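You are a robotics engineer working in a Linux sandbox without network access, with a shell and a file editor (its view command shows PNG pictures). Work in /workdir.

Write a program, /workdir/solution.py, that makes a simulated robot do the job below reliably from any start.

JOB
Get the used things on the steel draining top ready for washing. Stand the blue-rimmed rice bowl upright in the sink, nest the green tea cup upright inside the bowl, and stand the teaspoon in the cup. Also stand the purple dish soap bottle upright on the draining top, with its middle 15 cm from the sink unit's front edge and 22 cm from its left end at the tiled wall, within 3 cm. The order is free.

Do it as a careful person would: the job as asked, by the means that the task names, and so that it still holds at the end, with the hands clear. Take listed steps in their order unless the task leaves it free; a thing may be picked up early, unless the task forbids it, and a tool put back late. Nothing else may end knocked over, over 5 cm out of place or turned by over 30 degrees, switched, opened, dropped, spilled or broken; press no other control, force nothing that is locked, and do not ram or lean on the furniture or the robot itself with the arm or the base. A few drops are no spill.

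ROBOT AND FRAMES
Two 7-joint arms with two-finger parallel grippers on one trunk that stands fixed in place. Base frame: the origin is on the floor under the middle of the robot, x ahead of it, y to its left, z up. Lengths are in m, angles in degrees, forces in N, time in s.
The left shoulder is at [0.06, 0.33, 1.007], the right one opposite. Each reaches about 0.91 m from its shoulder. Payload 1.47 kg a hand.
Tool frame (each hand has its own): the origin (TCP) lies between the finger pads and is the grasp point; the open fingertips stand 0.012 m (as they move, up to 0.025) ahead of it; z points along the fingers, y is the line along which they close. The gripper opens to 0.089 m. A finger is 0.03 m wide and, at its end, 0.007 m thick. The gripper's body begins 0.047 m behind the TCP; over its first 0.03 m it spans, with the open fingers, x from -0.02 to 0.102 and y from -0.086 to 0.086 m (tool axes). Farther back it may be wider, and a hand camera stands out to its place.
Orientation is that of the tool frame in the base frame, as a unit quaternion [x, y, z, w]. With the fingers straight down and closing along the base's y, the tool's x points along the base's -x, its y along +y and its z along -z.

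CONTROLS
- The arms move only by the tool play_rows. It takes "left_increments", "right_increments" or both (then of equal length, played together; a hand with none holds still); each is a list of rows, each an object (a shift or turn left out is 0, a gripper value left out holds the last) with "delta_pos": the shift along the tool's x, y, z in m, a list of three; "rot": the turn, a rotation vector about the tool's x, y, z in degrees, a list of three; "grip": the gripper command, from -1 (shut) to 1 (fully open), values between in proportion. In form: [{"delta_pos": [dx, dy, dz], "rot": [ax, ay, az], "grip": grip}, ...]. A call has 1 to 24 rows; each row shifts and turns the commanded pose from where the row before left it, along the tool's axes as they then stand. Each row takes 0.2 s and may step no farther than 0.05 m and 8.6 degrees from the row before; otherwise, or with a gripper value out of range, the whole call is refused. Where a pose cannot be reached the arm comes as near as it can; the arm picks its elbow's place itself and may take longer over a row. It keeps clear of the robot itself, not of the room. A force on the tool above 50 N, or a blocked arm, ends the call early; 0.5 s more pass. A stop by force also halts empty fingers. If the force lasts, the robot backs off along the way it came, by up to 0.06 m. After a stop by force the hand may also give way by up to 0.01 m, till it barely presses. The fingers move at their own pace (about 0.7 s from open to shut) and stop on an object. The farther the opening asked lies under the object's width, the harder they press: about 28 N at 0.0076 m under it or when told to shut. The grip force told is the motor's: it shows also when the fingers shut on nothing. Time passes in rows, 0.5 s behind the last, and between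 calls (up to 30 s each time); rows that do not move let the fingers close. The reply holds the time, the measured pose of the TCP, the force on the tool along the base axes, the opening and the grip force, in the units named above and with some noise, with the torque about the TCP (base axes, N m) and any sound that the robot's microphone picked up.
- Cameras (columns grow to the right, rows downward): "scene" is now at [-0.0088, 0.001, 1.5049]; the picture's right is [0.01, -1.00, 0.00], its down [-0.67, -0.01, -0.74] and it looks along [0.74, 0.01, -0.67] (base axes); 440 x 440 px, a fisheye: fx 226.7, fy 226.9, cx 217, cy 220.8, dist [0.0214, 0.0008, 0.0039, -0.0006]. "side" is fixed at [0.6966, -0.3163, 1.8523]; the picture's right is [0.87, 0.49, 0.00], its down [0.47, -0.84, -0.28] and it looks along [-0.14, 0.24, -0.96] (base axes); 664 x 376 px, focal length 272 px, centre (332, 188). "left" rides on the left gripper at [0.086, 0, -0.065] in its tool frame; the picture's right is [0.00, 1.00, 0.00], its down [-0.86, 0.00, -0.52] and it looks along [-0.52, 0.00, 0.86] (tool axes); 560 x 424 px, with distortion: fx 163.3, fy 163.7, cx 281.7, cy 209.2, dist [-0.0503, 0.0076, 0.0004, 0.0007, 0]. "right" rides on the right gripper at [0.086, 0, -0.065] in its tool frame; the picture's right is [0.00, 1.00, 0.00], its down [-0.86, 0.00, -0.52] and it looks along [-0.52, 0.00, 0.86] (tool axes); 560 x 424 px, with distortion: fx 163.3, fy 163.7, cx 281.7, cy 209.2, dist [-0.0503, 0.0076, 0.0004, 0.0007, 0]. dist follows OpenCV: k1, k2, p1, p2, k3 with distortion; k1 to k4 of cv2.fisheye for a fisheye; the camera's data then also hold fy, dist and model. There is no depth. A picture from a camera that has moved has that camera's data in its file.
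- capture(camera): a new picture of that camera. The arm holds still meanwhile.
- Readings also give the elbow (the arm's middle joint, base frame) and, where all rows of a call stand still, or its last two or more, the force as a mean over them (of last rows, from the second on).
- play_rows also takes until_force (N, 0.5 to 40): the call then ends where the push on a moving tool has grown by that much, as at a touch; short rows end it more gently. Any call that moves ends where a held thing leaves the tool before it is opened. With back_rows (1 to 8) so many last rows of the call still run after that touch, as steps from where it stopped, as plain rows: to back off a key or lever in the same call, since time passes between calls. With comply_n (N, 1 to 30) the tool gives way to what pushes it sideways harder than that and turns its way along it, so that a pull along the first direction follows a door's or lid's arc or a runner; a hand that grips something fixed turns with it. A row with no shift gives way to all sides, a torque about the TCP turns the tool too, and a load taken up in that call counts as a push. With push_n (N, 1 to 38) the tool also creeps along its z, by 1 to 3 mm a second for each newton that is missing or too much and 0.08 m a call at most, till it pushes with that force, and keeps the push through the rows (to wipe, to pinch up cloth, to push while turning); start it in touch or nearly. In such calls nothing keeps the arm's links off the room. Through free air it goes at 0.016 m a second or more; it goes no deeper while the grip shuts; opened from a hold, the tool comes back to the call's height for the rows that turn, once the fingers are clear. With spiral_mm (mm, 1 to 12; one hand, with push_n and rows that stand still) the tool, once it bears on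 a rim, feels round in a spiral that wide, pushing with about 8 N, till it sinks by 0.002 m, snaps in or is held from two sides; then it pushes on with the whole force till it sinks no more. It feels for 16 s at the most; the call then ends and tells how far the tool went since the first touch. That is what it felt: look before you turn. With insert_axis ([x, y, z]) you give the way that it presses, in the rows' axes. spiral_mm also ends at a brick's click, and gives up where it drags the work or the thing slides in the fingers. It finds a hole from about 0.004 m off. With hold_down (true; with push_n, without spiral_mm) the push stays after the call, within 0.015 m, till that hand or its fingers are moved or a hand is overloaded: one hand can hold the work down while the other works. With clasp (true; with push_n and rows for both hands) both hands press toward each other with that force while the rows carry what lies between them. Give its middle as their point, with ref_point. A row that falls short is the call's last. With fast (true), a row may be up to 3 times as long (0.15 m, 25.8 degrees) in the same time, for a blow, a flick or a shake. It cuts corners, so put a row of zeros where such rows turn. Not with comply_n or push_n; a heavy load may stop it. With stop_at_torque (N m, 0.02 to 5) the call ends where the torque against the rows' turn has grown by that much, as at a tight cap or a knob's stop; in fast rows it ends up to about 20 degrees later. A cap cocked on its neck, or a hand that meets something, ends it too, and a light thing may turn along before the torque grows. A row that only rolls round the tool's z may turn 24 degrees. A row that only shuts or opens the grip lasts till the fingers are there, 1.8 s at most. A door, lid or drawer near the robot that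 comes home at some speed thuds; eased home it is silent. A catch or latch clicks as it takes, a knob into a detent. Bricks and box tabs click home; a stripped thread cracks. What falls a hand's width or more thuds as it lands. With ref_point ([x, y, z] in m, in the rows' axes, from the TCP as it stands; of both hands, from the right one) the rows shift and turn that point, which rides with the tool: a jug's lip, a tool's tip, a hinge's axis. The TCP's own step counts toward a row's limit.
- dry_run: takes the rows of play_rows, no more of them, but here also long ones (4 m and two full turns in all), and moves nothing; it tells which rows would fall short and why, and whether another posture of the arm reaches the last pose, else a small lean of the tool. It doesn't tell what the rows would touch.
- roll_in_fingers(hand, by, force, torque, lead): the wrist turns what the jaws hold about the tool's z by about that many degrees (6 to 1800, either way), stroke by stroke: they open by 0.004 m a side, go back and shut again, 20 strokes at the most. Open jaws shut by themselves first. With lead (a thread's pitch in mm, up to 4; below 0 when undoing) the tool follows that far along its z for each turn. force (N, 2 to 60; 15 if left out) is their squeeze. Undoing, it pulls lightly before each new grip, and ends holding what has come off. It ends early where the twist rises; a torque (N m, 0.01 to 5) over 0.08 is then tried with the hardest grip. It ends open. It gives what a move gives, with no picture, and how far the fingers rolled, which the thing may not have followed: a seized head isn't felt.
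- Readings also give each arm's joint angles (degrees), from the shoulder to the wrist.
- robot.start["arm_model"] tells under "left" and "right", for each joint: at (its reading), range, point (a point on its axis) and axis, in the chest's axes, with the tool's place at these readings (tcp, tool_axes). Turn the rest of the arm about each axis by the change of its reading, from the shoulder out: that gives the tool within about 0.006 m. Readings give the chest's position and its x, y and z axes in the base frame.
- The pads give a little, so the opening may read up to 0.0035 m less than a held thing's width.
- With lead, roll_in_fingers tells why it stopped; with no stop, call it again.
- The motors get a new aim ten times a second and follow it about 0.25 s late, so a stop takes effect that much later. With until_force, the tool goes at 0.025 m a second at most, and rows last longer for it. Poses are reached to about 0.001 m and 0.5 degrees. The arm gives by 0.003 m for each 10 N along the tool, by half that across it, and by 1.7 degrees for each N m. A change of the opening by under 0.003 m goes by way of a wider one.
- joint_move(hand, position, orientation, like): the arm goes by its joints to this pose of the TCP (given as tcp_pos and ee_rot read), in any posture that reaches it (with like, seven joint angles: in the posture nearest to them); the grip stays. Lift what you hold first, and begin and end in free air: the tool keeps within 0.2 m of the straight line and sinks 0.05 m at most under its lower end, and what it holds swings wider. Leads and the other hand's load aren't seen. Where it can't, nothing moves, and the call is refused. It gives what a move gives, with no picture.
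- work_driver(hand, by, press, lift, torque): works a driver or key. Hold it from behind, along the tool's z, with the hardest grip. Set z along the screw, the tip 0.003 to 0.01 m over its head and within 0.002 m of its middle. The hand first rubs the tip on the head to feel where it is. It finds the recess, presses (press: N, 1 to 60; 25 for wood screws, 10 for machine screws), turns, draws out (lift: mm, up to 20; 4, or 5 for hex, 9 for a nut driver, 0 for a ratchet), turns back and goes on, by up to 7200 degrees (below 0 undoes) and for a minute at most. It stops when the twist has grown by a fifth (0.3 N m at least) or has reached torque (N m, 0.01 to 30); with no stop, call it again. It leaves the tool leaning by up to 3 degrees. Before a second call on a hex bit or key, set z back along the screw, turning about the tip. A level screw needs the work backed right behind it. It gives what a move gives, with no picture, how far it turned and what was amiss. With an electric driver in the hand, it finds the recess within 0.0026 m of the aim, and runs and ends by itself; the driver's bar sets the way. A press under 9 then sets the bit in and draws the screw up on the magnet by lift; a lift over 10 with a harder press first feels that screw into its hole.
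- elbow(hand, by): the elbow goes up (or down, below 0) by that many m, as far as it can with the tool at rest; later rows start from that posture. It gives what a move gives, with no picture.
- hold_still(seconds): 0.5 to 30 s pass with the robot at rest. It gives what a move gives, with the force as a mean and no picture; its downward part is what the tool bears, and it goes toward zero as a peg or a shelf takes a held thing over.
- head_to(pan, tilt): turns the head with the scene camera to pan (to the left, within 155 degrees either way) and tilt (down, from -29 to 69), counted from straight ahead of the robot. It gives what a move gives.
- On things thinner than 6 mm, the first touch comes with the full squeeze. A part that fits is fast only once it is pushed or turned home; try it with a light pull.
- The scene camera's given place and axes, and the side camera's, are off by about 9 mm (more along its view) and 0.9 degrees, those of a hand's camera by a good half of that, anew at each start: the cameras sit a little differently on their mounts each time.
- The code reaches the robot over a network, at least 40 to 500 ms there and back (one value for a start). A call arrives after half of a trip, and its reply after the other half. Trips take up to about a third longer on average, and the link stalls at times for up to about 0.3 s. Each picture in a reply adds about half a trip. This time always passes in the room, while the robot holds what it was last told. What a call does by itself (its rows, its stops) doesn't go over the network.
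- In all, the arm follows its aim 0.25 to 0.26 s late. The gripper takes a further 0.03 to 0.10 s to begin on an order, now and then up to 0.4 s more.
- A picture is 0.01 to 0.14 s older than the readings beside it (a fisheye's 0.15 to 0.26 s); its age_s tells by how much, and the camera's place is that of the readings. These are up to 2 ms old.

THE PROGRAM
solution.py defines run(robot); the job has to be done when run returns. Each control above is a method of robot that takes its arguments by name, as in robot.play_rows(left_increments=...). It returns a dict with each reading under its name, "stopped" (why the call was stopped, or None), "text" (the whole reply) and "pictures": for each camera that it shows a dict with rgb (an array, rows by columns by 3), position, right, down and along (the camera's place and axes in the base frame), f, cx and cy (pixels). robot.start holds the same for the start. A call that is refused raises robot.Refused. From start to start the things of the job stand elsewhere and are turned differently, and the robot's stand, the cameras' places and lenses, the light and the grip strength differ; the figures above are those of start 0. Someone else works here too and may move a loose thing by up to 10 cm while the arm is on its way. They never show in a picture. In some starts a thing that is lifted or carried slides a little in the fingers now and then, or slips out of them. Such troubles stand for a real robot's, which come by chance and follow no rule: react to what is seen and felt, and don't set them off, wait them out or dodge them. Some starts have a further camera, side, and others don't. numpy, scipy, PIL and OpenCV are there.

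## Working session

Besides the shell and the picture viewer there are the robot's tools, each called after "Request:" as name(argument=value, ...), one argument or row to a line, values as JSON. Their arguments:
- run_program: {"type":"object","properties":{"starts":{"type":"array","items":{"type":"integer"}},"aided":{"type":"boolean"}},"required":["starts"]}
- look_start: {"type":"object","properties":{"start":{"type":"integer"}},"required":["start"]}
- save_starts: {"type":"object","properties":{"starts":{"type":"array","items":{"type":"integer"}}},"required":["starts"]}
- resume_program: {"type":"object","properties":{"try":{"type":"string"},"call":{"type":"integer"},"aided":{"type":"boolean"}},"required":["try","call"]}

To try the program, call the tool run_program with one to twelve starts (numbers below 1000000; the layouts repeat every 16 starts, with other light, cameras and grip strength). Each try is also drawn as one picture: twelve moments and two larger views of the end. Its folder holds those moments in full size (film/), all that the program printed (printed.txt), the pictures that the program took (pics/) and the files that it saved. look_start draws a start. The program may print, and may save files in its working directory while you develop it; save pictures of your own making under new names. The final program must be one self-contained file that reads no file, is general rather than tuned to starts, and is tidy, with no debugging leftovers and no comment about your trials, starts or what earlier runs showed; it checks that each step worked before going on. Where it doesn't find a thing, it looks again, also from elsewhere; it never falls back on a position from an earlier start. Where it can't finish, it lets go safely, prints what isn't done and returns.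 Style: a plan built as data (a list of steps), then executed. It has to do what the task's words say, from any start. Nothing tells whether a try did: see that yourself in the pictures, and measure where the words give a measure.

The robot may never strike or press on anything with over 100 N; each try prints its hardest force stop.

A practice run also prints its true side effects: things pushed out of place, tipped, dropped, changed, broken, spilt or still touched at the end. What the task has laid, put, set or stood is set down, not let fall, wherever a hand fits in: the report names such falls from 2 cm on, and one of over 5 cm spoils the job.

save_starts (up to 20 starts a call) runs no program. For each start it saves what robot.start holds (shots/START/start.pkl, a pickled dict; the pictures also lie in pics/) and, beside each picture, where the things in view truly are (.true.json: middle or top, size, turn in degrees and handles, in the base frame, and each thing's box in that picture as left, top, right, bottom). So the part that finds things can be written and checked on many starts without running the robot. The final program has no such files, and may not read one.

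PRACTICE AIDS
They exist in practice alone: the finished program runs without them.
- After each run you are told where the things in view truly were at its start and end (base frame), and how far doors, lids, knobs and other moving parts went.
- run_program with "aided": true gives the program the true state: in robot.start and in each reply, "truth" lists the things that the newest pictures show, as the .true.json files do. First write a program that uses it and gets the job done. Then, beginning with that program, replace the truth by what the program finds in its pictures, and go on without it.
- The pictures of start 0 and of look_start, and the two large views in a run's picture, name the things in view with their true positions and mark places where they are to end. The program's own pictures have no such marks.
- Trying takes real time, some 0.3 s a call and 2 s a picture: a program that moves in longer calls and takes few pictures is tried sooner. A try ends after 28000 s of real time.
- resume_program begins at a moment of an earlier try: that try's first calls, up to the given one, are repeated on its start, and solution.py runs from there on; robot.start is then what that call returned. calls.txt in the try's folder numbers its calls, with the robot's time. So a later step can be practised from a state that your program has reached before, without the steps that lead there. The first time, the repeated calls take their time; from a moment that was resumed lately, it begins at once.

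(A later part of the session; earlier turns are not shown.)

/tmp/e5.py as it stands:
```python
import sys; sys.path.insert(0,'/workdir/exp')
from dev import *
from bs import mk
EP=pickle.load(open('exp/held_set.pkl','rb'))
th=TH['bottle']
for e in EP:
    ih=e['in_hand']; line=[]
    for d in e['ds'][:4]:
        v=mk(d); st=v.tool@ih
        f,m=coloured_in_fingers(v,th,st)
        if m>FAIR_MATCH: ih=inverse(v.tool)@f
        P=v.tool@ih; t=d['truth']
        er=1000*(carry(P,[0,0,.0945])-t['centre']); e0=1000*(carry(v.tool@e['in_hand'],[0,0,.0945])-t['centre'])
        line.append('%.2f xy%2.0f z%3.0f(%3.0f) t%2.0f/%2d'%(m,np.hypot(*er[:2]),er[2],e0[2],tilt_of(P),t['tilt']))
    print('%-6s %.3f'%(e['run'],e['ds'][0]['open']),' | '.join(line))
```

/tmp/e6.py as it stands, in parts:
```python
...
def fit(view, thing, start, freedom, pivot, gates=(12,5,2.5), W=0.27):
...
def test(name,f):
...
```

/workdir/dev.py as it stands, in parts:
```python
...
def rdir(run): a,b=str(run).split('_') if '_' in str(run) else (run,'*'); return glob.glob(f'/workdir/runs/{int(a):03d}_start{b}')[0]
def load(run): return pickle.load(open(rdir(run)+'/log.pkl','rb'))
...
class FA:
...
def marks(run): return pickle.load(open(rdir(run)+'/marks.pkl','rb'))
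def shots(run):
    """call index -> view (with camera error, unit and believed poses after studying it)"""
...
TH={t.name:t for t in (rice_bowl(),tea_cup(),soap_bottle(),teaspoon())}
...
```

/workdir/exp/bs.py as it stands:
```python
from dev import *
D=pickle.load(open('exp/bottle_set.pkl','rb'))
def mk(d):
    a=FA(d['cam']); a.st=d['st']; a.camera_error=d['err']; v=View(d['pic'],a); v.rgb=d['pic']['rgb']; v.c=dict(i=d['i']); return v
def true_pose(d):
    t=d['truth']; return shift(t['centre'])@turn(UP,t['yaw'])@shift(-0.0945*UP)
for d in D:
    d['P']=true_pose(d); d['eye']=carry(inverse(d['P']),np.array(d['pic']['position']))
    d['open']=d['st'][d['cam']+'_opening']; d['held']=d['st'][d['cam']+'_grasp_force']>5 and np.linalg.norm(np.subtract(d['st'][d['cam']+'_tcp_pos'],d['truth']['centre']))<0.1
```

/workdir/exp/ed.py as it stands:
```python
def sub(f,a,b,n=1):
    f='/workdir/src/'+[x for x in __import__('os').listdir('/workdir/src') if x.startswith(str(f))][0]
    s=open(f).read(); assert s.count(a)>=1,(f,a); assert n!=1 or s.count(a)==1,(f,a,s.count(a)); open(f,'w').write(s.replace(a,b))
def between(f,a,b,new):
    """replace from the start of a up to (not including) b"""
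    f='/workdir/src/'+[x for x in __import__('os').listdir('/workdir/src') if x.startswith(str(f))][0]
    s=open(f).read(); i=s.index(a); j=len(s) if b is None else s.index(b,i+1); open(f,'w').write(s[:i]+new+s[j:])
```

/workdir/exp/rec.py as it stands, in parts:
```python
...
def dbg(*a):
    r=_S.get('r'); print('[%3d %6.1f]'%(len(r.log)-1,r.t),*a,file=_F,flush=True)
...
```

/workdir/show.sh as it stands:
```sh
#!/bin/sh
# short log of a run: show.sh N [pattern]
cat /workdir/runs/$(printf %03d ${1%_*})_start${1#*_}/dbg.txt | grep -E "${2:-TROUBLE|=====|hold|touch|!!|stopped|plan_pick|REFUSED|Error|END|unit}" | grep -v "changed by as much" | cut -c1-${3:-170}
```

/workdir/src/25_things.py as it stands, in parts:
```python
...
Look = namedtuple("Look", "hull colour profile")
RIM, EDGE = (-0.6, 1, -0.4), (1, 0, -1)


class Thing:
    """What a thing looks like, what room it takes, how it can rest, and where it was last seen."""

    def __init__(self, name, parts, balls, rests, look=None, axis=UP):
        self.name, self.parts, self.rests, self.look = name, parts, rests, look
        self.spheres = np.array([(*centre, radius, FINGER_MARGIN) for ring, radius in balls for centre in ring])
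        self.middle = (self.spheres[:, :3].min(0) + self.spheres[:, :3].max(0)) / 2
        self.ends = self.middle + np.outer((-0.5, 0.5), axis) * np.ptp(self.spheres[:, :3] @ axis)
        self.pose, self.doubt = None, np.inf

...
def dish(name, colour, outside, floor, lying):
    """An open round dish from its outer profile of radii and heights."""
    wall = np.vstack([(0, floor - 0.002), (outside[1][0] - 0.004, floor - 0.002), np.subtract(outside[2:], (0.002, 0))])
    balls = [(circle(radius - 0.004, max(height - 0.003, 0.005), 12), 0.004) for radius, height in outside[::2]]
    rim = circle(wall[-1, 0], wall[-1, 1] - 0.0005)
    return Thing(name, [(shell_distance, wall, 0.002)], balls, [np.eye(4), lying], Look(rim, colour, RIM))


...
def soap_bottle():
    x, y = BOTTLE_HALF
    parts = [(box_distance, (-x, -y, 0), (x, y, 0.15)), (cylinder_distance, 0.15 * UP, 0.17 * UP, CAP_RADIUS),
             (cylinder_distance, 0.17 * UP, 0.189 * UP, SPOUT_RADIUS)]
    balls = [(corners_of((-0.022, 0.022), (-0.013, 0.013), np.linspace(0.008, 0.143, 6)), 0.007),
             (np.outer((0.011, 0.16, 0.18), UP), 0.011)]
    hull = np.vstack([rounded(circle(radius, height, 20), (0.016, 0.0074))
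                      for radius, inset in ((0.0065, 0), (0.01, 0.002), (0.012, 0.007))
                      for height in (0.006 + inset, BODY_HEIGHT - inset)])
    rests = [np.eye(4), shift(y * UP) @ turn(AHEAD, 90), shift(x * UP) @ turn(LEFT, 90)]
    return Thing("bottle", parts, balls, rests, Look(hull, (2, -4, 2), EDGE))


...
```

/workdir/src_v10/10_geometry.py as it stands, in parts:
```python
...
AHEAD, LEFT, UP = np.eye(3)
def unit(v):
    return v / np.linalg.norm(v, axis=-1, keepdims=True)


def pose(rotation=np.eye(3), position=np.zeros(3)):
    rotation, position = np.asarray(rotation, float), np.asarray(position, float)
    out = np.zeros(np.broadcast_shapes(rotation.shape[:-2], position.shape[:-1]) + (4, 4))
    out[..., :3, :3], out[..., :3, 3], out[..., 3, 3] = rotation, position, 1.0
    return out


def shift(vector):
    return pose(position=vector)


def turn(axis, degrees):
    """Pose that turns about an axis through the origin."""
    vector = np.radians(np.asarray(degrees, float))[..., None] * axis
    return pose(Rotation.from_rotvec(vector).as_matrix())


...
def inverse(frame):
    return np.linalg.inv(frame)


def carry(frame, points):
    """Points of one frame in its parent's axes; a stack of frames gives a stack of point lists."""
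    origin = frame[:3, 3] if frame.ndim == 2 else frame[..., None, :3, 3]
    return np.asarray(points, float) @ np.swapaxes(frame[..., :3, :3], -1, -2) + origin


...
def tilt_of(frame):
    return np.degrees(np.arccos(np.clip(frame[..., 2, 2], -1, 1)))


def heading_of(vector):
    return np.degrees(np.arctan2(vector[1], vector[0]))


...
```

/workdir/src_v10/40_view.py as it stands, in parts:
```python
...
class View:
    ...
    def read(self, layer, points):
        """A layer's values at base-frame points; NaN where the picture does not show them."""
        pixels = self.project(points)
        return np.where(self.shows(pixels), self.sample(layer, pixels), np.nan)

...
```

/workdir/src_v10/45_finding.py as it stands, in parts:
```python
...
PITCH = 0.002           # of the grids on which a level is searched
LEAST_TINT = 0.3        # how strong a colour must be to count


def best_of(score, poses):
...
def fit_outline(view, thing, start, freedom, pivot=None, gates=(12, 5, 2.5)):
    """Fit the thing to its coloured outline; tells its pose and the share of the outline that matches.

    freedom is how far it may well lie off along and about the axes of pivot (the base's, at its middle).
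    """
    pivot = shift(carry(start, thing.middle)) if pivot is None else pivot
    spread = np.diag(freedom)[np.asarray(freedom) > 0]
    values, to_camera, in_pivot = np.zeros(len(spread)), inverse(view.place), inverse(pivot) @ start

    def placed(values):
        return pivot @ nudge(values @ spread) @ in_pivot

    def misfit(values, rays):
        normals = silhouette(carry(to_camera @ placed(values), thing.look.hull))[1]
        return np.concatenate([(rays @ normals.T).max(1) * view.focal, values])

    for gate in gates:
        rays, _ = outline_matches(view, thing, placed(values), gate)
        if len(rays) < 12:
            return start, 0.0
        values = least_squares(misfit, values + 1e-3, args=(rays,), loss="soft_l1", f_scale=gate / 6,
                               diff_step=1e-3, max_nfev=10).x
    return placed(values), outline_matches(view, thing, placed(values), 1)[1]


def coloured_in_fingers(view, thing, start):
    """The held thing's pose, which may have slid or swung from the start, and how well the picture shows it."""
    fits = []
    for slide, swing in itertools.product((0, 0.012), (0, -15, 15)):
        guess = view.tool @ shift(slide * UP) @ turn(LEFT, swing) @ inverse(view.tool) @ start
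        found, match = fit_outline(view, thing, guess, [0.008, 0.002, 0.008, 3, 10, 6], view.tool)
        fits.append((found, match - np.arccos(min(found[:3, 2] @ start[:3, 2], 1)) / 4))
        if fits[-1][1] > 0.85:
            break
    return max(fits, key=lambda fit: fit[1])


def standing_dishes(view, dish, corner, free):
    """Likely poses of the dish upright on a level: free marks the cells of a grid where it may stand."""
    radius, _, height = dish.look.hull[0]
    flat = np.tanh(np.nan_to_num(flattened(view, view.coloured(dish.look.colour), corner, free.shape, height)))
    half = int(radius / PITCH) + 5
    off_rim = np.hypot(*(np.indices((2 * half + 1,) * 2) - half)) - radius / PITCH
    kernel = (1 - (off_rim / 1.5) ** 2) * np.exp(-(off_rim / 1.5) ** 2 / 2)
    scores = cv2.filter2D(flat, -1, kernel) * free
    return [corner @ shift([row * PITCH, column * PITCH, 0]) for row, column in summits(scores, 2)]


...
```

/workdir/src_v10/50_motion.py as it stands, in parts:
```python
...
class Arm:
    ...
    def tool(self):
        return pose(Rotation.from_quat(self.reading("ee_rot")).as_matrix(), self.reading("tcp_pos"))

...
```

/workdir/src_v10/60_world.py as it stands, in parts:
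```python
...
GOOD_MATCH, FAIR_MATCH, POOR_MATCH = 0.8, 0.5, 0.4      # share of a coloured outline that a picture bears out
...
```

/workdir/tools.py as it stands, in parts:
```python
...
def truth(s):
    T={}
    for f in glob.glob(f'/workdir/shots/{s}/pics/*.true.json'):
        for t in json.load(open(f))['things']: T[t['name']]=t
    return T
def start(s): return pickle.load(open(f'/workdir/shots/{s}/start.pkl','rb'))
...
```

View /workdir/pics/t.png

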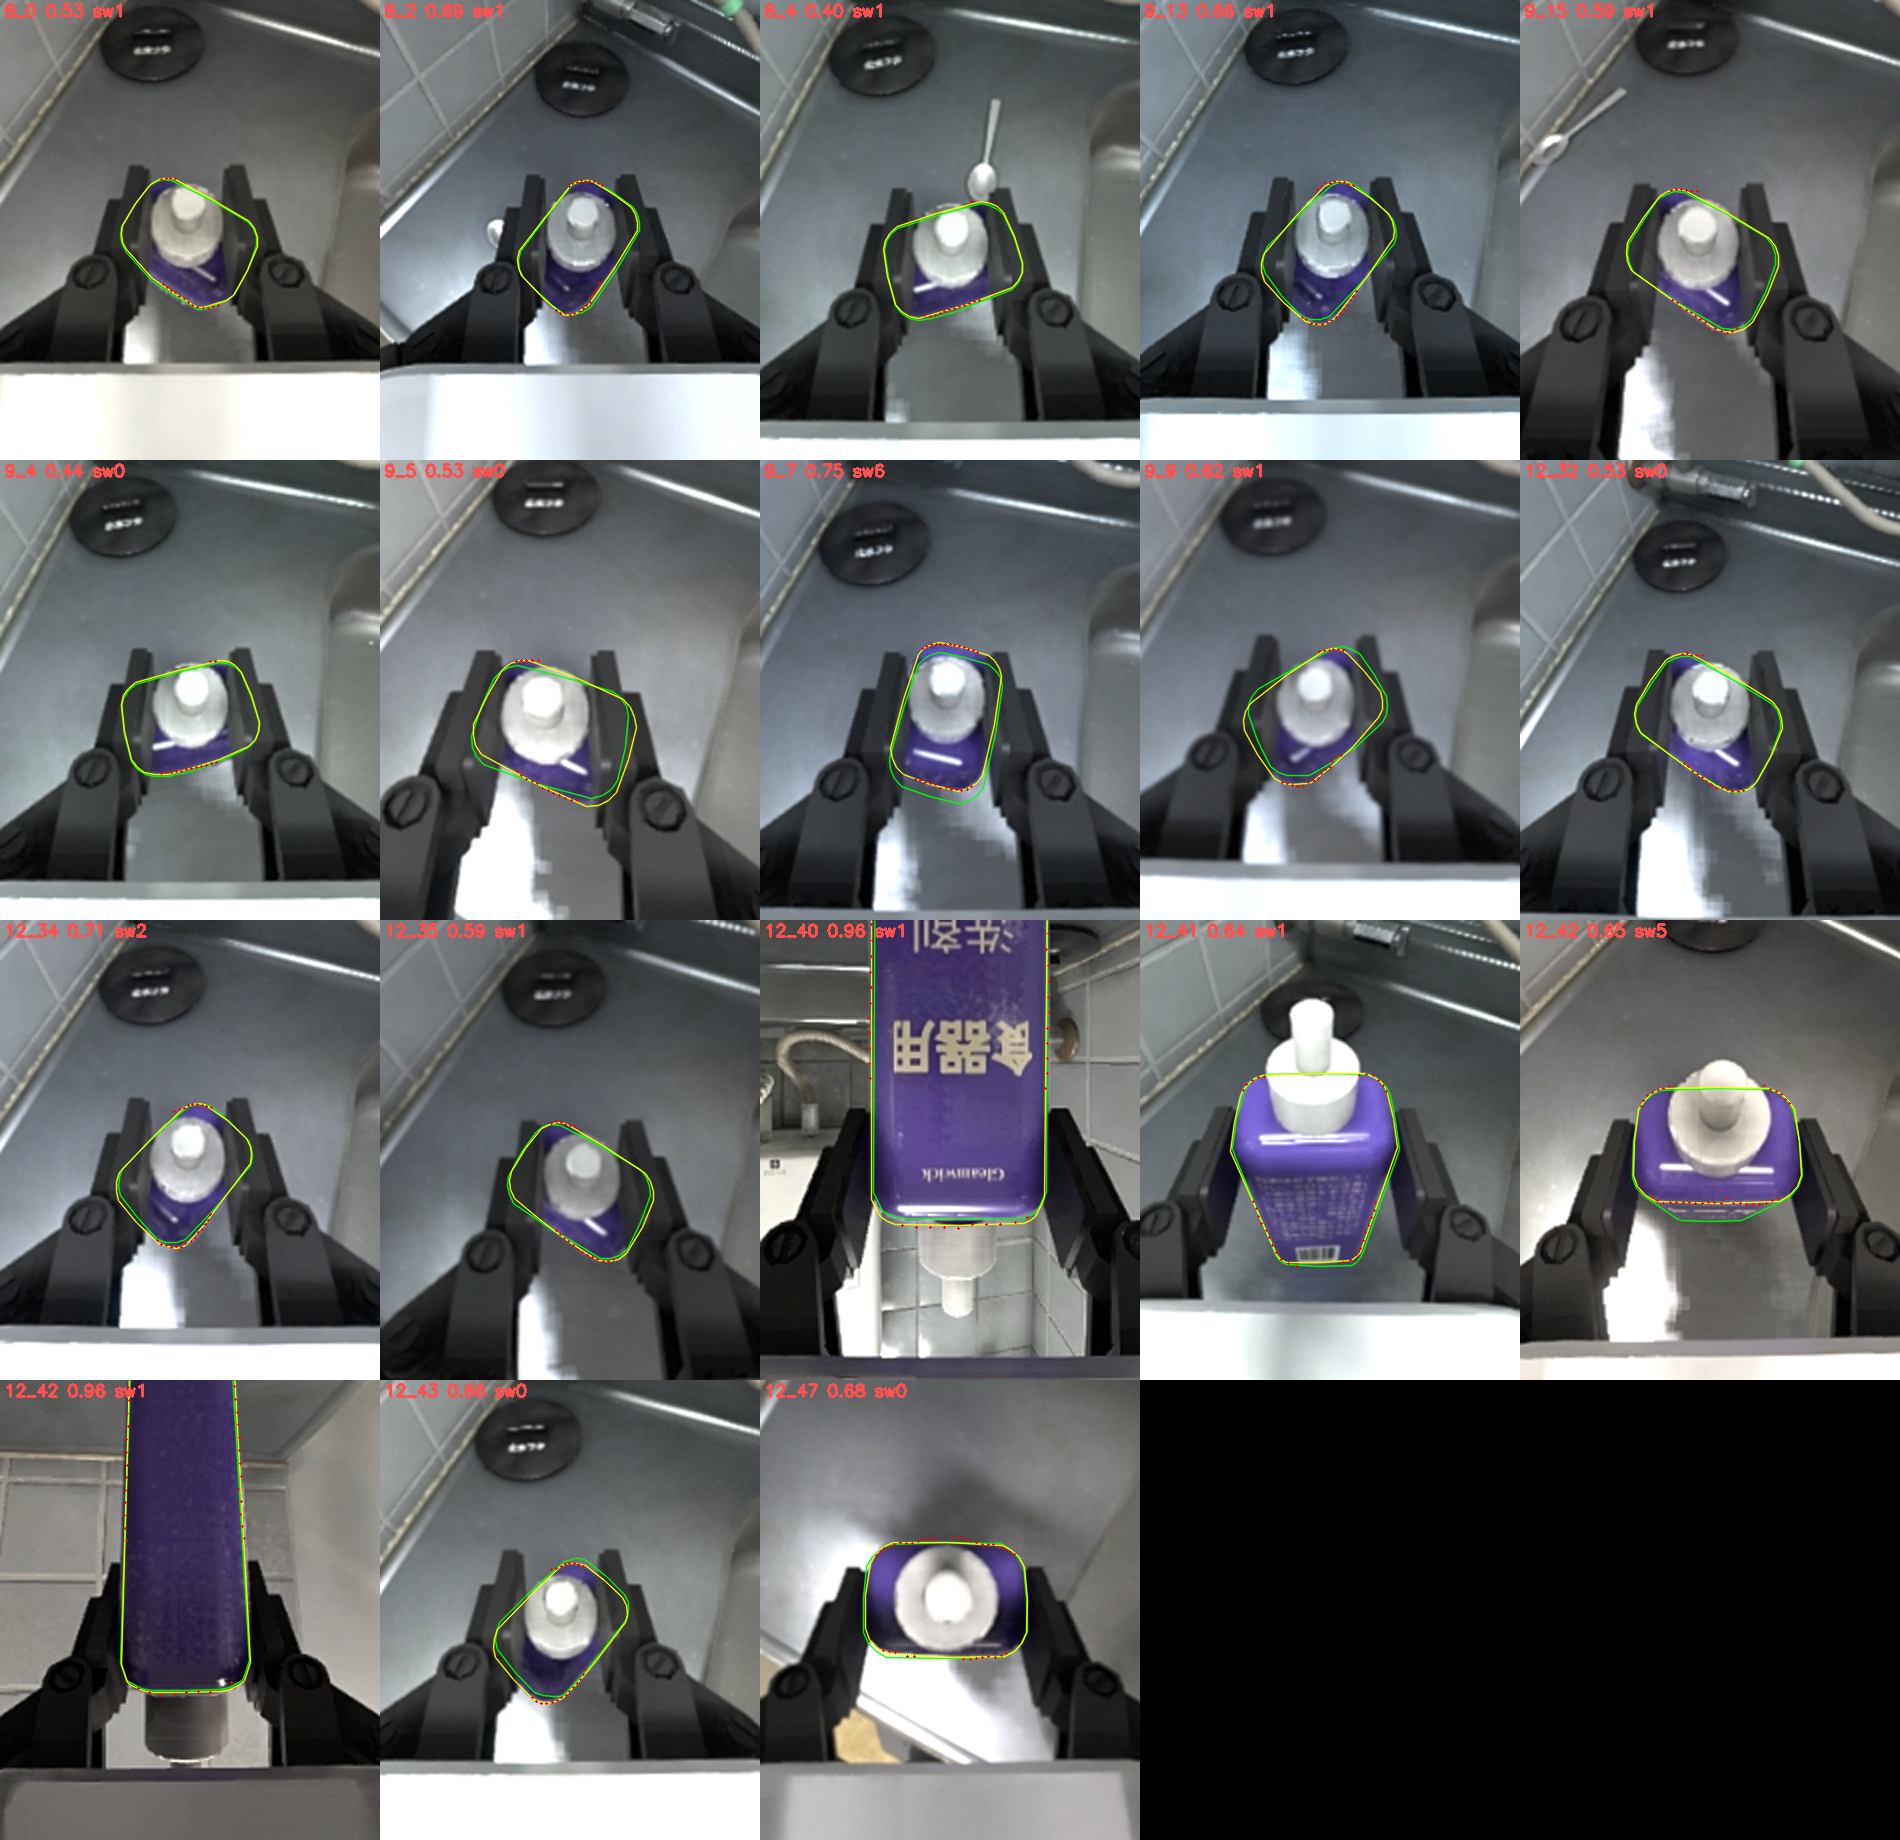

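```bash
cd /workdir && python - <<'E'
import sys; sys.path.insert(0,'exp')
from ed import *
sub(45,'''LEAST_TINT = 0.3        # how strong a colour must be to count
''','''LEAST_TINT = 0.3        # how strong a colour must be to count
PIXEL_WEIGHT = 0.3      # of one point of an outline, whose errors are not its own alone
''')
sub(45,'''        return np.concatenate([(rays @ normals.T).max(1) * view.focal, values])
''','''        return np.concatenate([(rays @ normals.T).max(1) * view.focal * PIXEL_WEIGHT, values])
''')
sub(45,'''loss="soft_l1", f_scale=gate / 6,
''','''loss="soft_l1", f_scale=gate / 20,
''')
between(45,'def coloured_in_fingers','def standing_dishes','''def coloured_in_fingers(view, thing, start):
    """The held thing's pose, which may have slid down or swung from the start, and how well the picture shows it."""
    across = view.tool[:3, 1]
    level = unit(np.cross(across, UP))
    pads, fits = pose(np.transpose([level, across, np.cross(level, across)]), view.tool[:3, 3]), []
    for slide, swing in itertools.product((0, 0.012), (0, -15, 15)):
        guess = pads @ shift(-slide * UP) @ turn(LEFT, swing) @ inverse(pads) @ start
        found, match = fit_outline(view, thing, guess, thing.play, pads)
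        fits.append((found, match - 4 * slide - np.arccos(min(found[:3, 2] @ start[:3, 2], 1)) / 2))
        if fits[-1][1] > 0.85:
            break
    return max(fits, key=lambda fit: fit[1])


''')
sub(25,'''    def __init__(self, name, parts, balls, rests, look=None, axis=UP):
        self.name, self.parts, self.rests, self.look = name, parts, rests, look
''','''    def __init__(self, name, parts, balls, rests, look=None, play=None, axis=UP):
        self.name, self.parts, self.rests, self.look, self.play = name, parts, rests, look, play
''')
sub(25,'''[np.eye(4), lying], Look(rim, colour, RIM))''','''[np.eye(4), lying], Look(rim, colour, RIM), ROUND)''')
sub(25,'''Look(hull, (2, -4, 2), EDGE))''','''Look(hull, (2, -4, 2), EDGE), STRAIGHT)''')
sub(25,'''RIM, EDGE = (-0.6, 1, -0.4), (1, 0, -1)
''','''RIM, EDGE = (-0.6, 1, -0.4), (1, 0, -1)

# The play of a thing in the fingers, by the kind of its sides: along and about the level line in the
# pads, the line across them, and the steepest line in them.
ROUND, STRAIGHT = (0.008, 0.002, 0.008, 3, 10, 6), (0.003, 0.001, 0.008, 0, 4, 3)
''')
E
cat > /tmp/e8.py <<'E'
import sys; sys.path.insert(0,'/workdir/exp'); sys.path.insert(0,'/tmp')
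from e6 import *
test('new',coloured_in_fingers)
E
python /tmp/e8.py; python /tmp/e5.py; cat exp/regress.py | head -60
```

```text
new                    z  1.4/ 3.7 xy  2.6/12.6 t  0.7/ 4.9 | z  3.2/ 9.1 xy  2.6/12.5 t  0.8/ 4.9 | z  3.0/12.1 xy 20.2/36.5 t  8.2/12.0 | z  3.3/ 7.9 xy 12.5/36.9 t  4.7/12.0
8_0    0.028 0.49 xy 0 z  1(  1) t 0/ 0 | 0.53 xy 1 z  2(  1) t 1/ 1 | 0.53 xy 1 z  3(  2) t 2/ 2
8_2    0.028 0.62 xy 2 z -2( -1) t 0/ 0 | 0.68 xy 2 z -4( -1) t 3/ 2 | 0.72 xy 3 z -5( -1) t 2/ 2
8_3    0.028 0.55 xy 2 z  1(  1) t 1/ 0
8_4    0.028 0.37 xy 1 z  0(  0) t 0/ 0 | 0.46 xy 2 z  1(  1) t 0/ 0 | 0.43 xy 2 z  1(  1) t 0/ 0
9_13   0.028 0.65 xy 2 z  3(  1) t 1/ 0 | 0.72 xy 2 z  3(  1) t 4/ 4 | 0.72 xy 2 z  3(  1) t 4/ 4
9_15   0.028 0.59 xy 3 z  3(  0) t 0/ 0 | 0.62 xy 2 z  5(  1) t 2/ 2 | 0.62 xy 2 z  5(  1) t 3/ 3
9_3    0.028 0.68 xy 1 z  3( 13) t 1/ 0
9_4    0.028 0.40 xy 0 z  1(  1) t 0/ 0 | 0.43 xy 0 z  1(  1) t 0/ 0 | 0.40 xy 1 z  1(  1) t 0/ 0
9_5    0.028 0.50 xy 2 z  0(  0) t 0/ 0 | 0.53 xy 2 z  5(  1) t 0/ 0 | 0.53 xy 2 z  4(  1) t 6/ 6
9_6    0.028 0.80 xy 1 z  1( 13) t 1/ 0
9_6    0.058 0.72 xy 3 z  1( -1) t90/90 | 0.72 xy 4 z  1( -1) t91/90
9_6    0.058 0.65 xy 4 z -0( -1) t88/90 | 0.63 xy 5 z -0( -1) t90/90 | 0.80 xy 2 z -0(  4) t93/94 | 0.85 xy 3 z -0(  5) t90/90
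9_6    0.058 0.95 xy 3 z -0( -0) t89/90 | 0.89 xy 1 z -3( -0) t 0/ 2 | 0.85 xy 2 z -2( -0) t 1/ 1
9_7    0.028 0.73 xy 1 z  2(  1) t 2/ 0 | 0.78 xy 2 z  1(  1) t 5/ 3 | 0.78 xy 1 z  0(  0) t 6/ 3
9_9    0.028 0.53 xy 0 z  2(  0) t 0/ 0 | 0.62 xy 1 z  3(  1) t 3/ 3 | 0.59 xy 0 z  2(  0) t 2/ 2
12_32  0.028 0.53 xy 2 z  4(  1) t 0/ 0 | 0.53 xy 1 z  3(  1) t 5/ 5 | 0.56 xy 1 z  3(  1) t 4/ 5
12_34  0.028 0.65 xy 2 z  3(  1) t 0/ 0 | 0.69 xy 0 z  3(  1) t 3/ 4 | 0.69 xy 1 z  4(  2) t 3/ 3
12_35  0.028 0.59 xy 1 z  2(  1) t 0/ 0 | 0.59 xy 2 z  2(  1) t 3/ 4 | 0.59 xy 3 z  2(  1) t 4/ 4
12_40  0.059 0.88 xy 1 z  2(  0) t 0/ 0 | 0.97 xy 2 z  3(  1) t 2/ 2 | 0.98 xy 2 z  1( -0) t 6/ 5
12_41  0.059 0.61 xy 1 z  0(  2) t 1/ 0 | 0.64 xy 1 z  0(  1) t 0/ 0 | 0.62 xy 2 z  1(  2) t 3/ 4
12_42  0.059 0.63 xy 4 z -1(  1) t 5/ 0 | 0.69 xy 3 z  0(  1) t 4/ 6 | 0.69 xy 2 z -0(  1) t 3/ 6
12_42  0.040 0.98 xy 3 z -1( -1) t 1/ 0 | 0.96 xy 3 z -1( -1) t 1/ 0 | 0.98 xy 3 z -1( -1) t 2/ 3 | 0.99 xy 3 z -1( -1) t 1/ 1
12_43  0.028 0.59 xy 1 z  1(  0) t 1/ 0 | 0.65 xy 1 z  3(  3) t 3/ 2 | 0.62 xy 1 z  3(  2) t 3/ 3
12_47  0.058 0.85 xy 0 z -2(  1) t 0/ 0 | 0.68 xy 1 z -1(  1) t12/12 | 0.67 xy 8 z -1(  1) t 1/13
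12_47  0.040 0.97 xy 1 z -0( -1) t 1/ 0 | 0.91 xy 1 z -0( -1) t 1/ 0 | 0.96 xy 0 z -1( -1) t 1/ 1 | 0.96 xy 0 z -1( -1) t 1/ 1
# detection regression on recorded pictures: from scratch, wanted
exec(open('/workdir/exp/replay.py').read())
NAMES={'bowl':'used rice bowl','cup':'tea cup','spoon':'teaspoon','bottle':'dish soap bottle'}
MID={'bowl':.0305,'cup':.039,'bottle':.0945,'spoon':.003}
import collections
names=sys.argv[1].split(',')
for run in sys.argv[2:]:
    S=shots(run); w=world_at(run,20); res=collections.Counter()
    keys=[k for k in sorted(S) if k>13]
    for k in keys[::max(1,len(keys)//24)]:
        v=S[k]; w.unit=v.unit
        for n in names:
            for m,t in w.things.items(): t.pose=v.poses[m]
            th=w.things[n]; th.pose=None; t=v.truth.get(NAMES[n])
            if v.opening<.07 and v.arm.reading('grasp_force')>5: continue
            f=w.locate_coloured(v,th,True)
            if f is None:
                d=t and np.linalg.norm(v.place[:3,3]-t['centre'])
                res[n,'miss' if t and d<.33 else 'none']+=1
                if t and d<.33: print('  miss',run,k,n,round(d,2))
            else:
                e=1 if not t else np.linalg.norm(carry(f,[0,0,MID[n]])-t['centre'])
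                d=np.linalg.norm(v.place[:3,3]-f[:3,3])
                ok=e<.004+.03*d and abs(tilt_of(f)-t['tilt'])<20
                res[n,'ok' if ok else 'FALSE']+=1
                if not ok: print('  FALSE',run,k,n,'err %.3f dist %.2f tilt %d'%(e,d,tilt_of(f)),f[:3,3])
    print(run,dict(res),flush=True)
```

```bash
cd /workdir && python - <<'E'
import sys; sys.path.insert(0,'exp')
from ed import *
sub(45,'''np.arccos(min(found[:3, 2] @ start[:3, 2], 1)) / 2))''','''np.arccos(min(found[:3, 2] @ start[:3, 2], 1))))''')
E
python /tmp/e8.py; python /tmp/e5.py | tail -8
cat > /tmp/e9.py <<'E'
# in-hand accuracy for bowl and cup along recorded runs
from dev import *
NAMES={'bowl':'used rice bowl','cup':'tea cup'}; MID={'bowl':.0305,'cup':.039}
import re
for run in sys.argv[1:]:
    S=shots(run); L=load(run); txt=open(rdir(run)+'/dbg.txt').read()
    prev=None; line=[]
    for m in re.finditer(r'\[ *(\d+) +[\d.]+\] (hold (bowl|cup)|pick_up ok)',txt):
        i=int(m.group(1))
        if m.group(2).startswith('pick'): close=i; ih=None; continue
        n=m.group(3); v=S[i]; th=TH[n]
        if ih is None:
            a=FA(v.arm.name); a.st=L[close][2]; ih=inverse(a.tool)@[x for x in marks(run) if x[0]<close][-1][2][n]
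        f,mt=coloured_in_fingers(v,th,v.tool@ih)
        if mt>FAIR_MATCH: ih=inverse(v.tool)@f
        t=v.truth.get(NAMES[n])
        if not t: continue
        P=v.tool@ih; e=1000*(carry(P,[0,0,MID[n]])-t['centre']); O=v.poses[n]; eo=1000*(carry(O,[0,0,MID[n]])-t['centre'])
        line.append('%s %.2f xy%.0f(%.0f) z%.0f(%.0f) t%.0f(%.0f)/%d'%(n[0],mt,np.hypot(*e[:2]),np.hypot(*eo[:2]),e[2],eo[2],tilt_of(P),tilt_of(O),t['tilt']))
    print(run,' | '.join(line),flush=True)
E
python /tmp/e9.py 12_32 12_35 12_41 12_43 9_3 9_6 8_3
```

```text
new                    z  1.4/ 3.7 xy  2.6/12.6 t  0.7/ 4.9 | z  3.2/ 9.1 xy  2.6/12.5 t  0.8/ 4.9 | z  4.2/13.6 xy 24.7/36.5 t  9.9/12.0 | z  4.7/ 7.9 xy 23.1/37.0 t  8.0/12.0
12_35  0.028 0.59 xy 1 z  2(  1) t 0/ 0 | 0.59 xy 2 z  2(  1) t 3/ 4 | 0.59 xy 3 z  2(  1) t 4/ 4
12_40  0.059 0.88 xy 1 z  2(  0) t 0/ 0 | 0.96 xy 2 z  3(  1) t 2/ 2 | 0.98 xy 2 z  1( -0) t 6/ 5
12_41  0.059 0.61 xy 1 z  0(  2) t 1/ 0 | 0.64 xy 1 z  0(  1) t 0/ 0 | 0.62 xy 2 z  1(  2) t 3/ 4
12_42  0.059 0.59 xy 4 z -1(  1) t 5/ 0 | 0.69 xy 3 z  0(  1) t 4/ 6 | 0.69 xy 2 z -0(  1) t 3/ 6
12_42  0.040 0.97 xy 3 z -1( -1) t 1/ 0 | 0.95 xy 3 z -1( -1) t 1/ 0 | 0.98 xy 3 z -1( -1) t 2/ 3 | 0.99 xy 3 z -1( -1) t 1/ 1
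12_43  0.028 0.59 xy 1 z  1(  0) t 1/ 0 | 0.64 xy 1 z  3(  3) t 3/ 2 | 0.62 xy 1 z  3(  2) t 3/ 3
12_47  0.058 0.85 xy 0 z -2(  1) t 0/ 0 | 0.68 xy 1 z -1(  1) t12/12 | 0.64 xy 1 z -1(  1) t13/13
12_47  0.040 0.96 xy 1 z -0( -1) t 1/ 0 | 0.90 xy 1 z -0( -1) t 1/ 0 | 0.96 xy 0 z -1( -1) t 1/ 1 | 0.96 xy 0 z -1( -1) t 1/ 1
12_32 b 0.92 xy1(1) z-1(-0) t5(5)/4 | b 1.00 xy1(1) z-1(0) t0(0)/1 | b 1.00 xy1(1) z-1(0) t0(0)/1 | c 1.00 xy0(1) z-0(0) t0(0)/0 | c 0.98 xy2(4) z-1(-1) t1(1)/1 | c 0.98 xy2(2) z-2(-1) t0(1)/1
12_35 b 0.95 xy1(1) z-1(-0) t3(4)/3 | b 0.99 xy1(1) z-1(1) t0(0)/0 | b 1.00 xy0(1) z-1(1) t0(0)/0 | c 0.97 xy3(4) z-2(-2) t0(1)/0 | c 0.92 xy3(3) z-2(-2) t1(1)/1 | c 0.92 xy3(3) z-2(-1) t0(0)/1
12_41 b 0.92 xy2(2) z-1(0) t5(5)/5 | b 1.00 xy1(1) z-1(-0) t0(0)/0 | b 0.98 xy2(1) z-1(0) t0(0)/0 | c 0.98 xy1(1) z-2(-0) t1(1)/0 | c 0.95 xy2(3) z-2(-1) t1(2)/1 | c 0.92 xy1(3) z-2(-2) t0(0)/0
12_43 b 0.88 xy3(2) z-1(-1) t6(6)/5 | b 0.96 xy2(1) z-2(-1) t2(3)/3 | b 1.00 xy2(1) z-2(-0) t0(0)/1 | c 1.00 xy0(1) z0(1) t0(0)/0 | c 1.00 xy0(2) z-0(0) t0(0)/0 | c 1.00 xy1(0) z0(1) t0(0)/0
9_3 b 0.91 xy2(2) z-2(-1) t5(5)/5 | b 1.00 xy2(2) z-2(-0) t0(0)/1 | b 1.00 xy1(1) z-1(0) t0(0)/0 | c 0.97 xy0(2) z-0(2) t2(4)/0 | c 0.97 xy1(1) z-1(0) t4(3)/4 | c 0.99 xy1(1) z-1(-1) t0(0)/1
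9_6 b 0.95 xy2(2) z-1(-0) t3(3)/3 | b 0.95 xy1(1) z-0(1) t2(2)/3 | b 0.99 xy1(1) z-1(1) t0(0)/1 | c 0.84 xy1(3) z-1(-1) t0(1)/0 | c 0.99 xy2(3) z-0(-1) t0(1)/0 | c 0.98 xy2(3) z-1(-0) t1(0)/1
8_3 b 0.95 xy2(3) z-1(-1) t3(3)/3 | b 1.00 xy2(3) z-1(-0) t0(0)/1 | b 0.96 xy2(2) z-0(-0) t2(2)/2 | c 0.94 xy2(3) z-2(-1) t0(1)/0 | c 0.95 xy4(5) z-2(-2) t0(1)/1 | c 0.97 xy4(3) z-3(-1) t0(1)/1
```

```bash
cd /workdir && cat > /tmp/e10.py <<'E'
import sys; sys.path.insert(0,'/workdir/exp')
from bs import *
th=TH['bottle']; R=[]
rng=np.random.default_rng(0)
for d in D:
    if d['held'] or d['truth']['tilt']>0 or np.linalg.norm(d['eye']-[0,0,.09])>0.32: continue
    v=mk(d); st=shift([*rng.normal(size=2)*0.003,0])@d['P']@turn(UP,rng.normal()*5); st[2,3]=0.8
    f,m=fit_outline(v,th,st,[0.05,0.05,0,0,0,40])
    if m<0.4: continue
    e=1000*np.linalg.norm(f[:2,3]-d['P'][:2,3]); a=(heading_of(f[:3,0])-d['truth']['yaw']+90)%180-90
    R.append((e,abs(a),m,np.hypot(*d['eye'][:2])>0.06))
    if e>6 or abs(a)>8: print(d['run'],d['i'],np.round(d['eye'],2),'%.1f mm %.0f deg m %.2f'%(e,a,m))
R=np.array(R); 
for k in (0,1): s=R[R[:,3]==k]; print(k,len(s),s[:,:3].mean(0),np.percentile(s[:,:3],90,axis=0))
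E
python /tmp/e10.py
```

```text
8_3 241 [ 0.07 -0.09  0.14] 14.2 mm -27 deg m 0.98
9_6 132 [-0.13 -0.06  0.33] 4.2 mm 16 deg m 0.45
0 69 [1.0739 1.3261 0.755 ] [1.8328 2.4411 0.865 ]
1 45 [1.9344 2.3124 0.7748] [2.6468 4.0765 0.9075]
```

```bash
cd /workdir && ./show.sh 12_32 "spoon|TROUBLE|stopped|feel|touch" 200 | sed -n 1,80p; cat runs/012_start32/printed.txt
```

```text
[ 13   22.7]       spoon [0.4105, 0.4284, 0.8] h-140 t0 d10.6 err [2.5, 0.4, 1.0] true yaw -140.0 tilt 3
[ 22   63.8] feel False left [-0.3, -0.7, 0.7] [0.2, 0.5, -0.3]
[ 36   86.8] feel False left [0.4, -0.5, -0.6] [-0.9, 0.9, -1.5]
[ 40   91.8] feel True left [0.6, -0.5, -9.1] [0.2, 0.6, -1.2]
[ 40   91.8]    touch True 0.0011
[ 54  123.1] feel False left [-0.2, -0.7, 0.4] [0.0, 0.4, -1.3]
[ 68  146.9] feel False left [-0.9, 0.6, 0.0] [0.1, 0.2, -0.9]
[ 72  152.1] feel True left [-0.6, -0.1, -7.9] [0.3, -0.3, -1.1]
[ 72  152.1]    touch True -0.0001
[ 81  163.6] study spoon True 4.2s
[ 81  163.6]       spoon [0.4083, 0.4279, 0.8] h-141 t0 d4.3 err [0.3, -0.1, 1.0] true yaw -140.0 tilt 3
[ 81  163.6] plan_pick left spoon 0.1s None
[ 81  163.6] plan_pick left spoon 2.3s ('grip 1.05 all 6.01 w 0.008', '[0.4304, 0.4451, 0.8282] h38 t135', [-60.0, -34.0, 75.0, 157.0, 147.0, -8.0, -90.0])
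[ 85  176.6] study spoon True 5.3s
[ 85  176.6]       spoon [0.4084, 0.4286, 0.8] h-141 t0 d4.0 err [0.4, 0.6, 1.0] true yaw -140.0 tilt 3
[ 87  187.1] feel False left [0.1, 0.2, 0.2] [0.3, 0.3, -1.0]
[ 88  190.0] feel True left [-0.0, 0.0, -2.2] [0.1, 0.1, 1.0]
[ 89  194.7]   stopped: stopped in row 20 (left hand): the force on the tool passed its limit at 50 N (the readings are from after the stop); the commanded pose is now the measured one
[ 94  200.2] study spoon False 4.5s
[ 94  200.2]       spoon [0.4562, 0.3496, 0.8] h-141 t0 dinf err [4.2, -10.4, 1.0] true yaw -132.0 tilt 3
[ 97  209.2] study spoon True 0.4s
[ 97  209.2]       spoon [0.4541, 0.362, 0.8] h-131 t0 d6.3 err [2.1, 2.0, 1.0] true yaw -132.0 tilt 3
[ 97  209.2] plan_pick left spoon 1.6s None
[ 97  209.2] plan_pick left spoon 5.0s ('grip 0.90 all 3.08 w 0.008', '[0.471, 0.3812, 0.8285] h-131 t160', [-44.0, -22.0, 46.0, 151.0, 1.0, 31.0, -131.0])
[101  220.8] study spoon True 0.4s
[101  220.8]       spoon [0.4548, 0.3621, 0.8] h-132 t0 d3.4 err [2.8, 2.1, 1.0] true yaw -132.0 tilt 3
[103  226.4] feel False left [-0.0, 0.3, -0.3] [0.2, 0.3, 0.9]
[104  228.4] feel True left [-0.3, -0.3, -5.4] [-0.4, -0.1, 0.2]
[108  232.0]       spoon [0.4552, 0.362, 0.8102] h-133 t2 dinf err [2.1, 1.9, -0.8] true yaw -132.0 tilt 3
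[108  232.0] hold spoon 0.85 open 0.0086 in grip [-0.6, -1.0, 1.3] [0.4, -1.5, 0.9]
[108  232.0] set_down TROUBLE NoRoute no clear way to carry the spoon
[111  235.6]       spoon [0.4557, 0.3619, 0.8223] h-133 t2 dinf err [2.6, 1.8, -0.7] true yaw -132.0 tilt 3
[111  235.6] hold spoon 0.81 open 0.0086 in grip [-0.6, -1.0, 1.3] [0.4, -1.5, 0.9]
[111  235.6] set_down TROUBLE NoRoute no clear way to carry the spoon
[114  239.4]       spoon [0.4557, 0.362, 0.8346] h-132 t2 dinf err [2.6, 2.0, -0.4] true yaw -132.0 tilt 3
[114  239.4] hold spoon 0.72 open 0.0086 in grip [-1.0, -0.3, 0.9] [-0.3, -2.0, 0.6]
[114  239.4] set_down TROUBLE NoRoute no clear way to carry the spoon
[117  243.0]       spoon [0.4556, 0.3619, 0.8463] h-132 t2 dinf err [2.5, 1.9, -0.7] true yaw -132.0 tilt 3
[117  243.0] hold spoon 0.63 open 0.0086 in grip [-1.0, -0.3, 0.9] [-0.3, -2.0, 0.6]
[117  243.0] set_down TROUBLE NoRoute no clear way to carry the spoon
[120  247.2]       spoon [0.4547, 0.3623, 0.8591] h-132 t3 dinf err [1.5, 2.3, 0.1] true yaw -132.0 tilt 3
[120  247.2] hold spoon 0.66 open 0.0086 in grip [-1.7, 0.5, 0.0] [-1.4, -2.0, 0.5]
[120  247.2] set_down TROUBLE NoRoute no clear way to carry the spoon
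[123  250.8]       spoon [0.4549, 0.362, 0.8715] h-132 t3 dinf err [1.7, 1.9, 0.5] true yaw -132.0 tilt 3
[123  250.8] hold spoon 0.69 open 0.0086 in grip [-2.1, 1.0, -0.4] [-1.5, -2.5, 0.0]
[132  275.2]       spoon [0.4376, 0.3099, 0.8943] h91 t3 dinf err [0.7, -3.0, 4.3] true yaw 90.0 tilt 5
[132  275.2] hold spoon 0.64 open 0.0086 in grip [-2.4, 2.6, -6.1] [-3.2, -5.1, -1.5]
[134  282.9] feel False left [-0.6, -0.4, -0.3] [0.3, -0.1, 0.0]
[136  284.0]       spoon [0.4369, 0.31, 0.8143] h87 t3 dinf err [-0.2, -2.9, 3.3] true yaw 89.0 tilt 8
[136  284.0] hold spoon 0.85 open 0.0086 in grip [-3.1, 0.2, -5.8] [-1.6, -7.0, 0.2]
[138  288.0] feel True left [0.5, -1.0, -18.4] [-0.8, 0.0, 1.0]
[138  288.0]    touch True 0.0104
[138  288.0] set_down TROUBLE Trouble the spoon met something above its place
[141  290.2]       spoon [0.4379, 0.3106, 0.8202] h89 t3 dinf err [0.9, -2.3, 3.2] true yaw 90.0 tilt 7
[141  290.2] hold spoon 0.86 open 0.0086 in grip [-4.3, 0.8, -5.5] [-0.6, -9.0, -0.1]
[141  290.2] set_down TROUBLE NoRoute no clear way to carry the spoon
[144  293.7]       spoon [0.4377, 0.3108, 0.832] h89 t3 dinf err [0.6, -3.1, 3.0] true yaw 90.0 tilt 7
[144  293.7] hold spoon 0.74 open 0.0086 in grip [-4.5, 0.7, -5.5] [-0.2, -9.6, -0.3]
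[144  293.7] set_down TROUBLE NoRoute no clear way to carry the spoon
[147  297.3]       spoon [0.4381, 0.3105, 0.8442] h89 t3 dinf err [0.0, -3.4, 2.2] true yaw 90.0 tilt 7
[147  297.3] hold spoon 0.64 open 0.0086 in grip [-4.5, 0.7, -5.5] [-0.2, -9.6, -0.3]
[147  297.3] set_down TROUBLE NoRoute no clear way to carry the spoon
[150  301.1]       spoon [0.4382, 0.3101, 0.8535] h88 t5 dinf err [-0.0, -2.8, -0.5] true yaw 90.0 tilt 7
[150  301.1] hold spoon 0.71 open 0.0086 in grip [-4.2, -1.3, -2.6] [2.8, -9.1, 1.0]
[155  307.8]       spoon [0.4979, 0.2482, 0.8682] h89 t3 dinf err [-0.1, -3.9, -2.8] true yaw 91.0 tilt 10
[155  307.8] hold spoon 0.68 open 0.0086 in grip [-2.0, -1.7, 2.1] [3.2, -6.1, 0.9]
[157  313.7] feel False left [-1.5, 0.3, 0.9] [0.3, 1.4, 0.6]
[159  314.8]       spoon [0.4978, 0.2499, 0.814] h89 t2 dinf err [-0.3, -3.0, -3.0] true yaw 91.0 tilt 8
[159  314.8] hold spoon 0.78 open 0.0086 in grip [-3.4, -3.1, 1.8] [4.5, -7.1, 1.6]
[161  319.5] feel True left [-1.0, 1.0, -8.7] [-1.0, -0.2, 0.4]
[161  319.5]    touch True 0.0007
[166  326.1] study spoon False 4.7s
[166  326.1]       spoon [0.4977, 0.2485, 0.8007] h90 t0 dinf err [-0.3, -2.5, 1.7] true yaw 91.0 tilt 3
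[170  336.7] study spoon True 0.3s
[170  336.7]       spoon [0.4982, 0.25, 0.8] h90 t0 d4.8 err [0.2, -1.0, 1.0] true yaw 91.0 tilt 3
[170  336.7] plan_pick left spoon 4.1s ('grip 0.08 all 1.92 w 0.008', '[0.4986, 0.2205, 0.8285] h90 t160', [19.0, 9.0, 6.0, 118.0, -21.0, 63.0, 127.0])
[175  349.3] study spoon True 0.1s
[175  349.3]       spoon [0.4977, 0.249, 0.8] h91 t0 d3.5 err [-0.3, -2.0, 1.0] true yaw 91.0 tilt 3
[177  354.6] feel False left [0.1, -0.3, 0.3] [-0.8, 0.6, 0.9]
[178  356.8] feel True left [0.0, -0.2, -5.3] [0.5, -0.1, 0.1]
stand the spoon in the cup: no clear way to carry the spoon
stand the spoon in the cup: no clear way to carry the spoon
stand the spoon in the cup: the spoon met something above its place
stand the spoon in the cup: no clear way to carry the spoon
Done: stand the bowl in the sink
Done: nest the cup in the bowl
Done: stand the spoon in the cup
Done: stand the soap on the draining top
```

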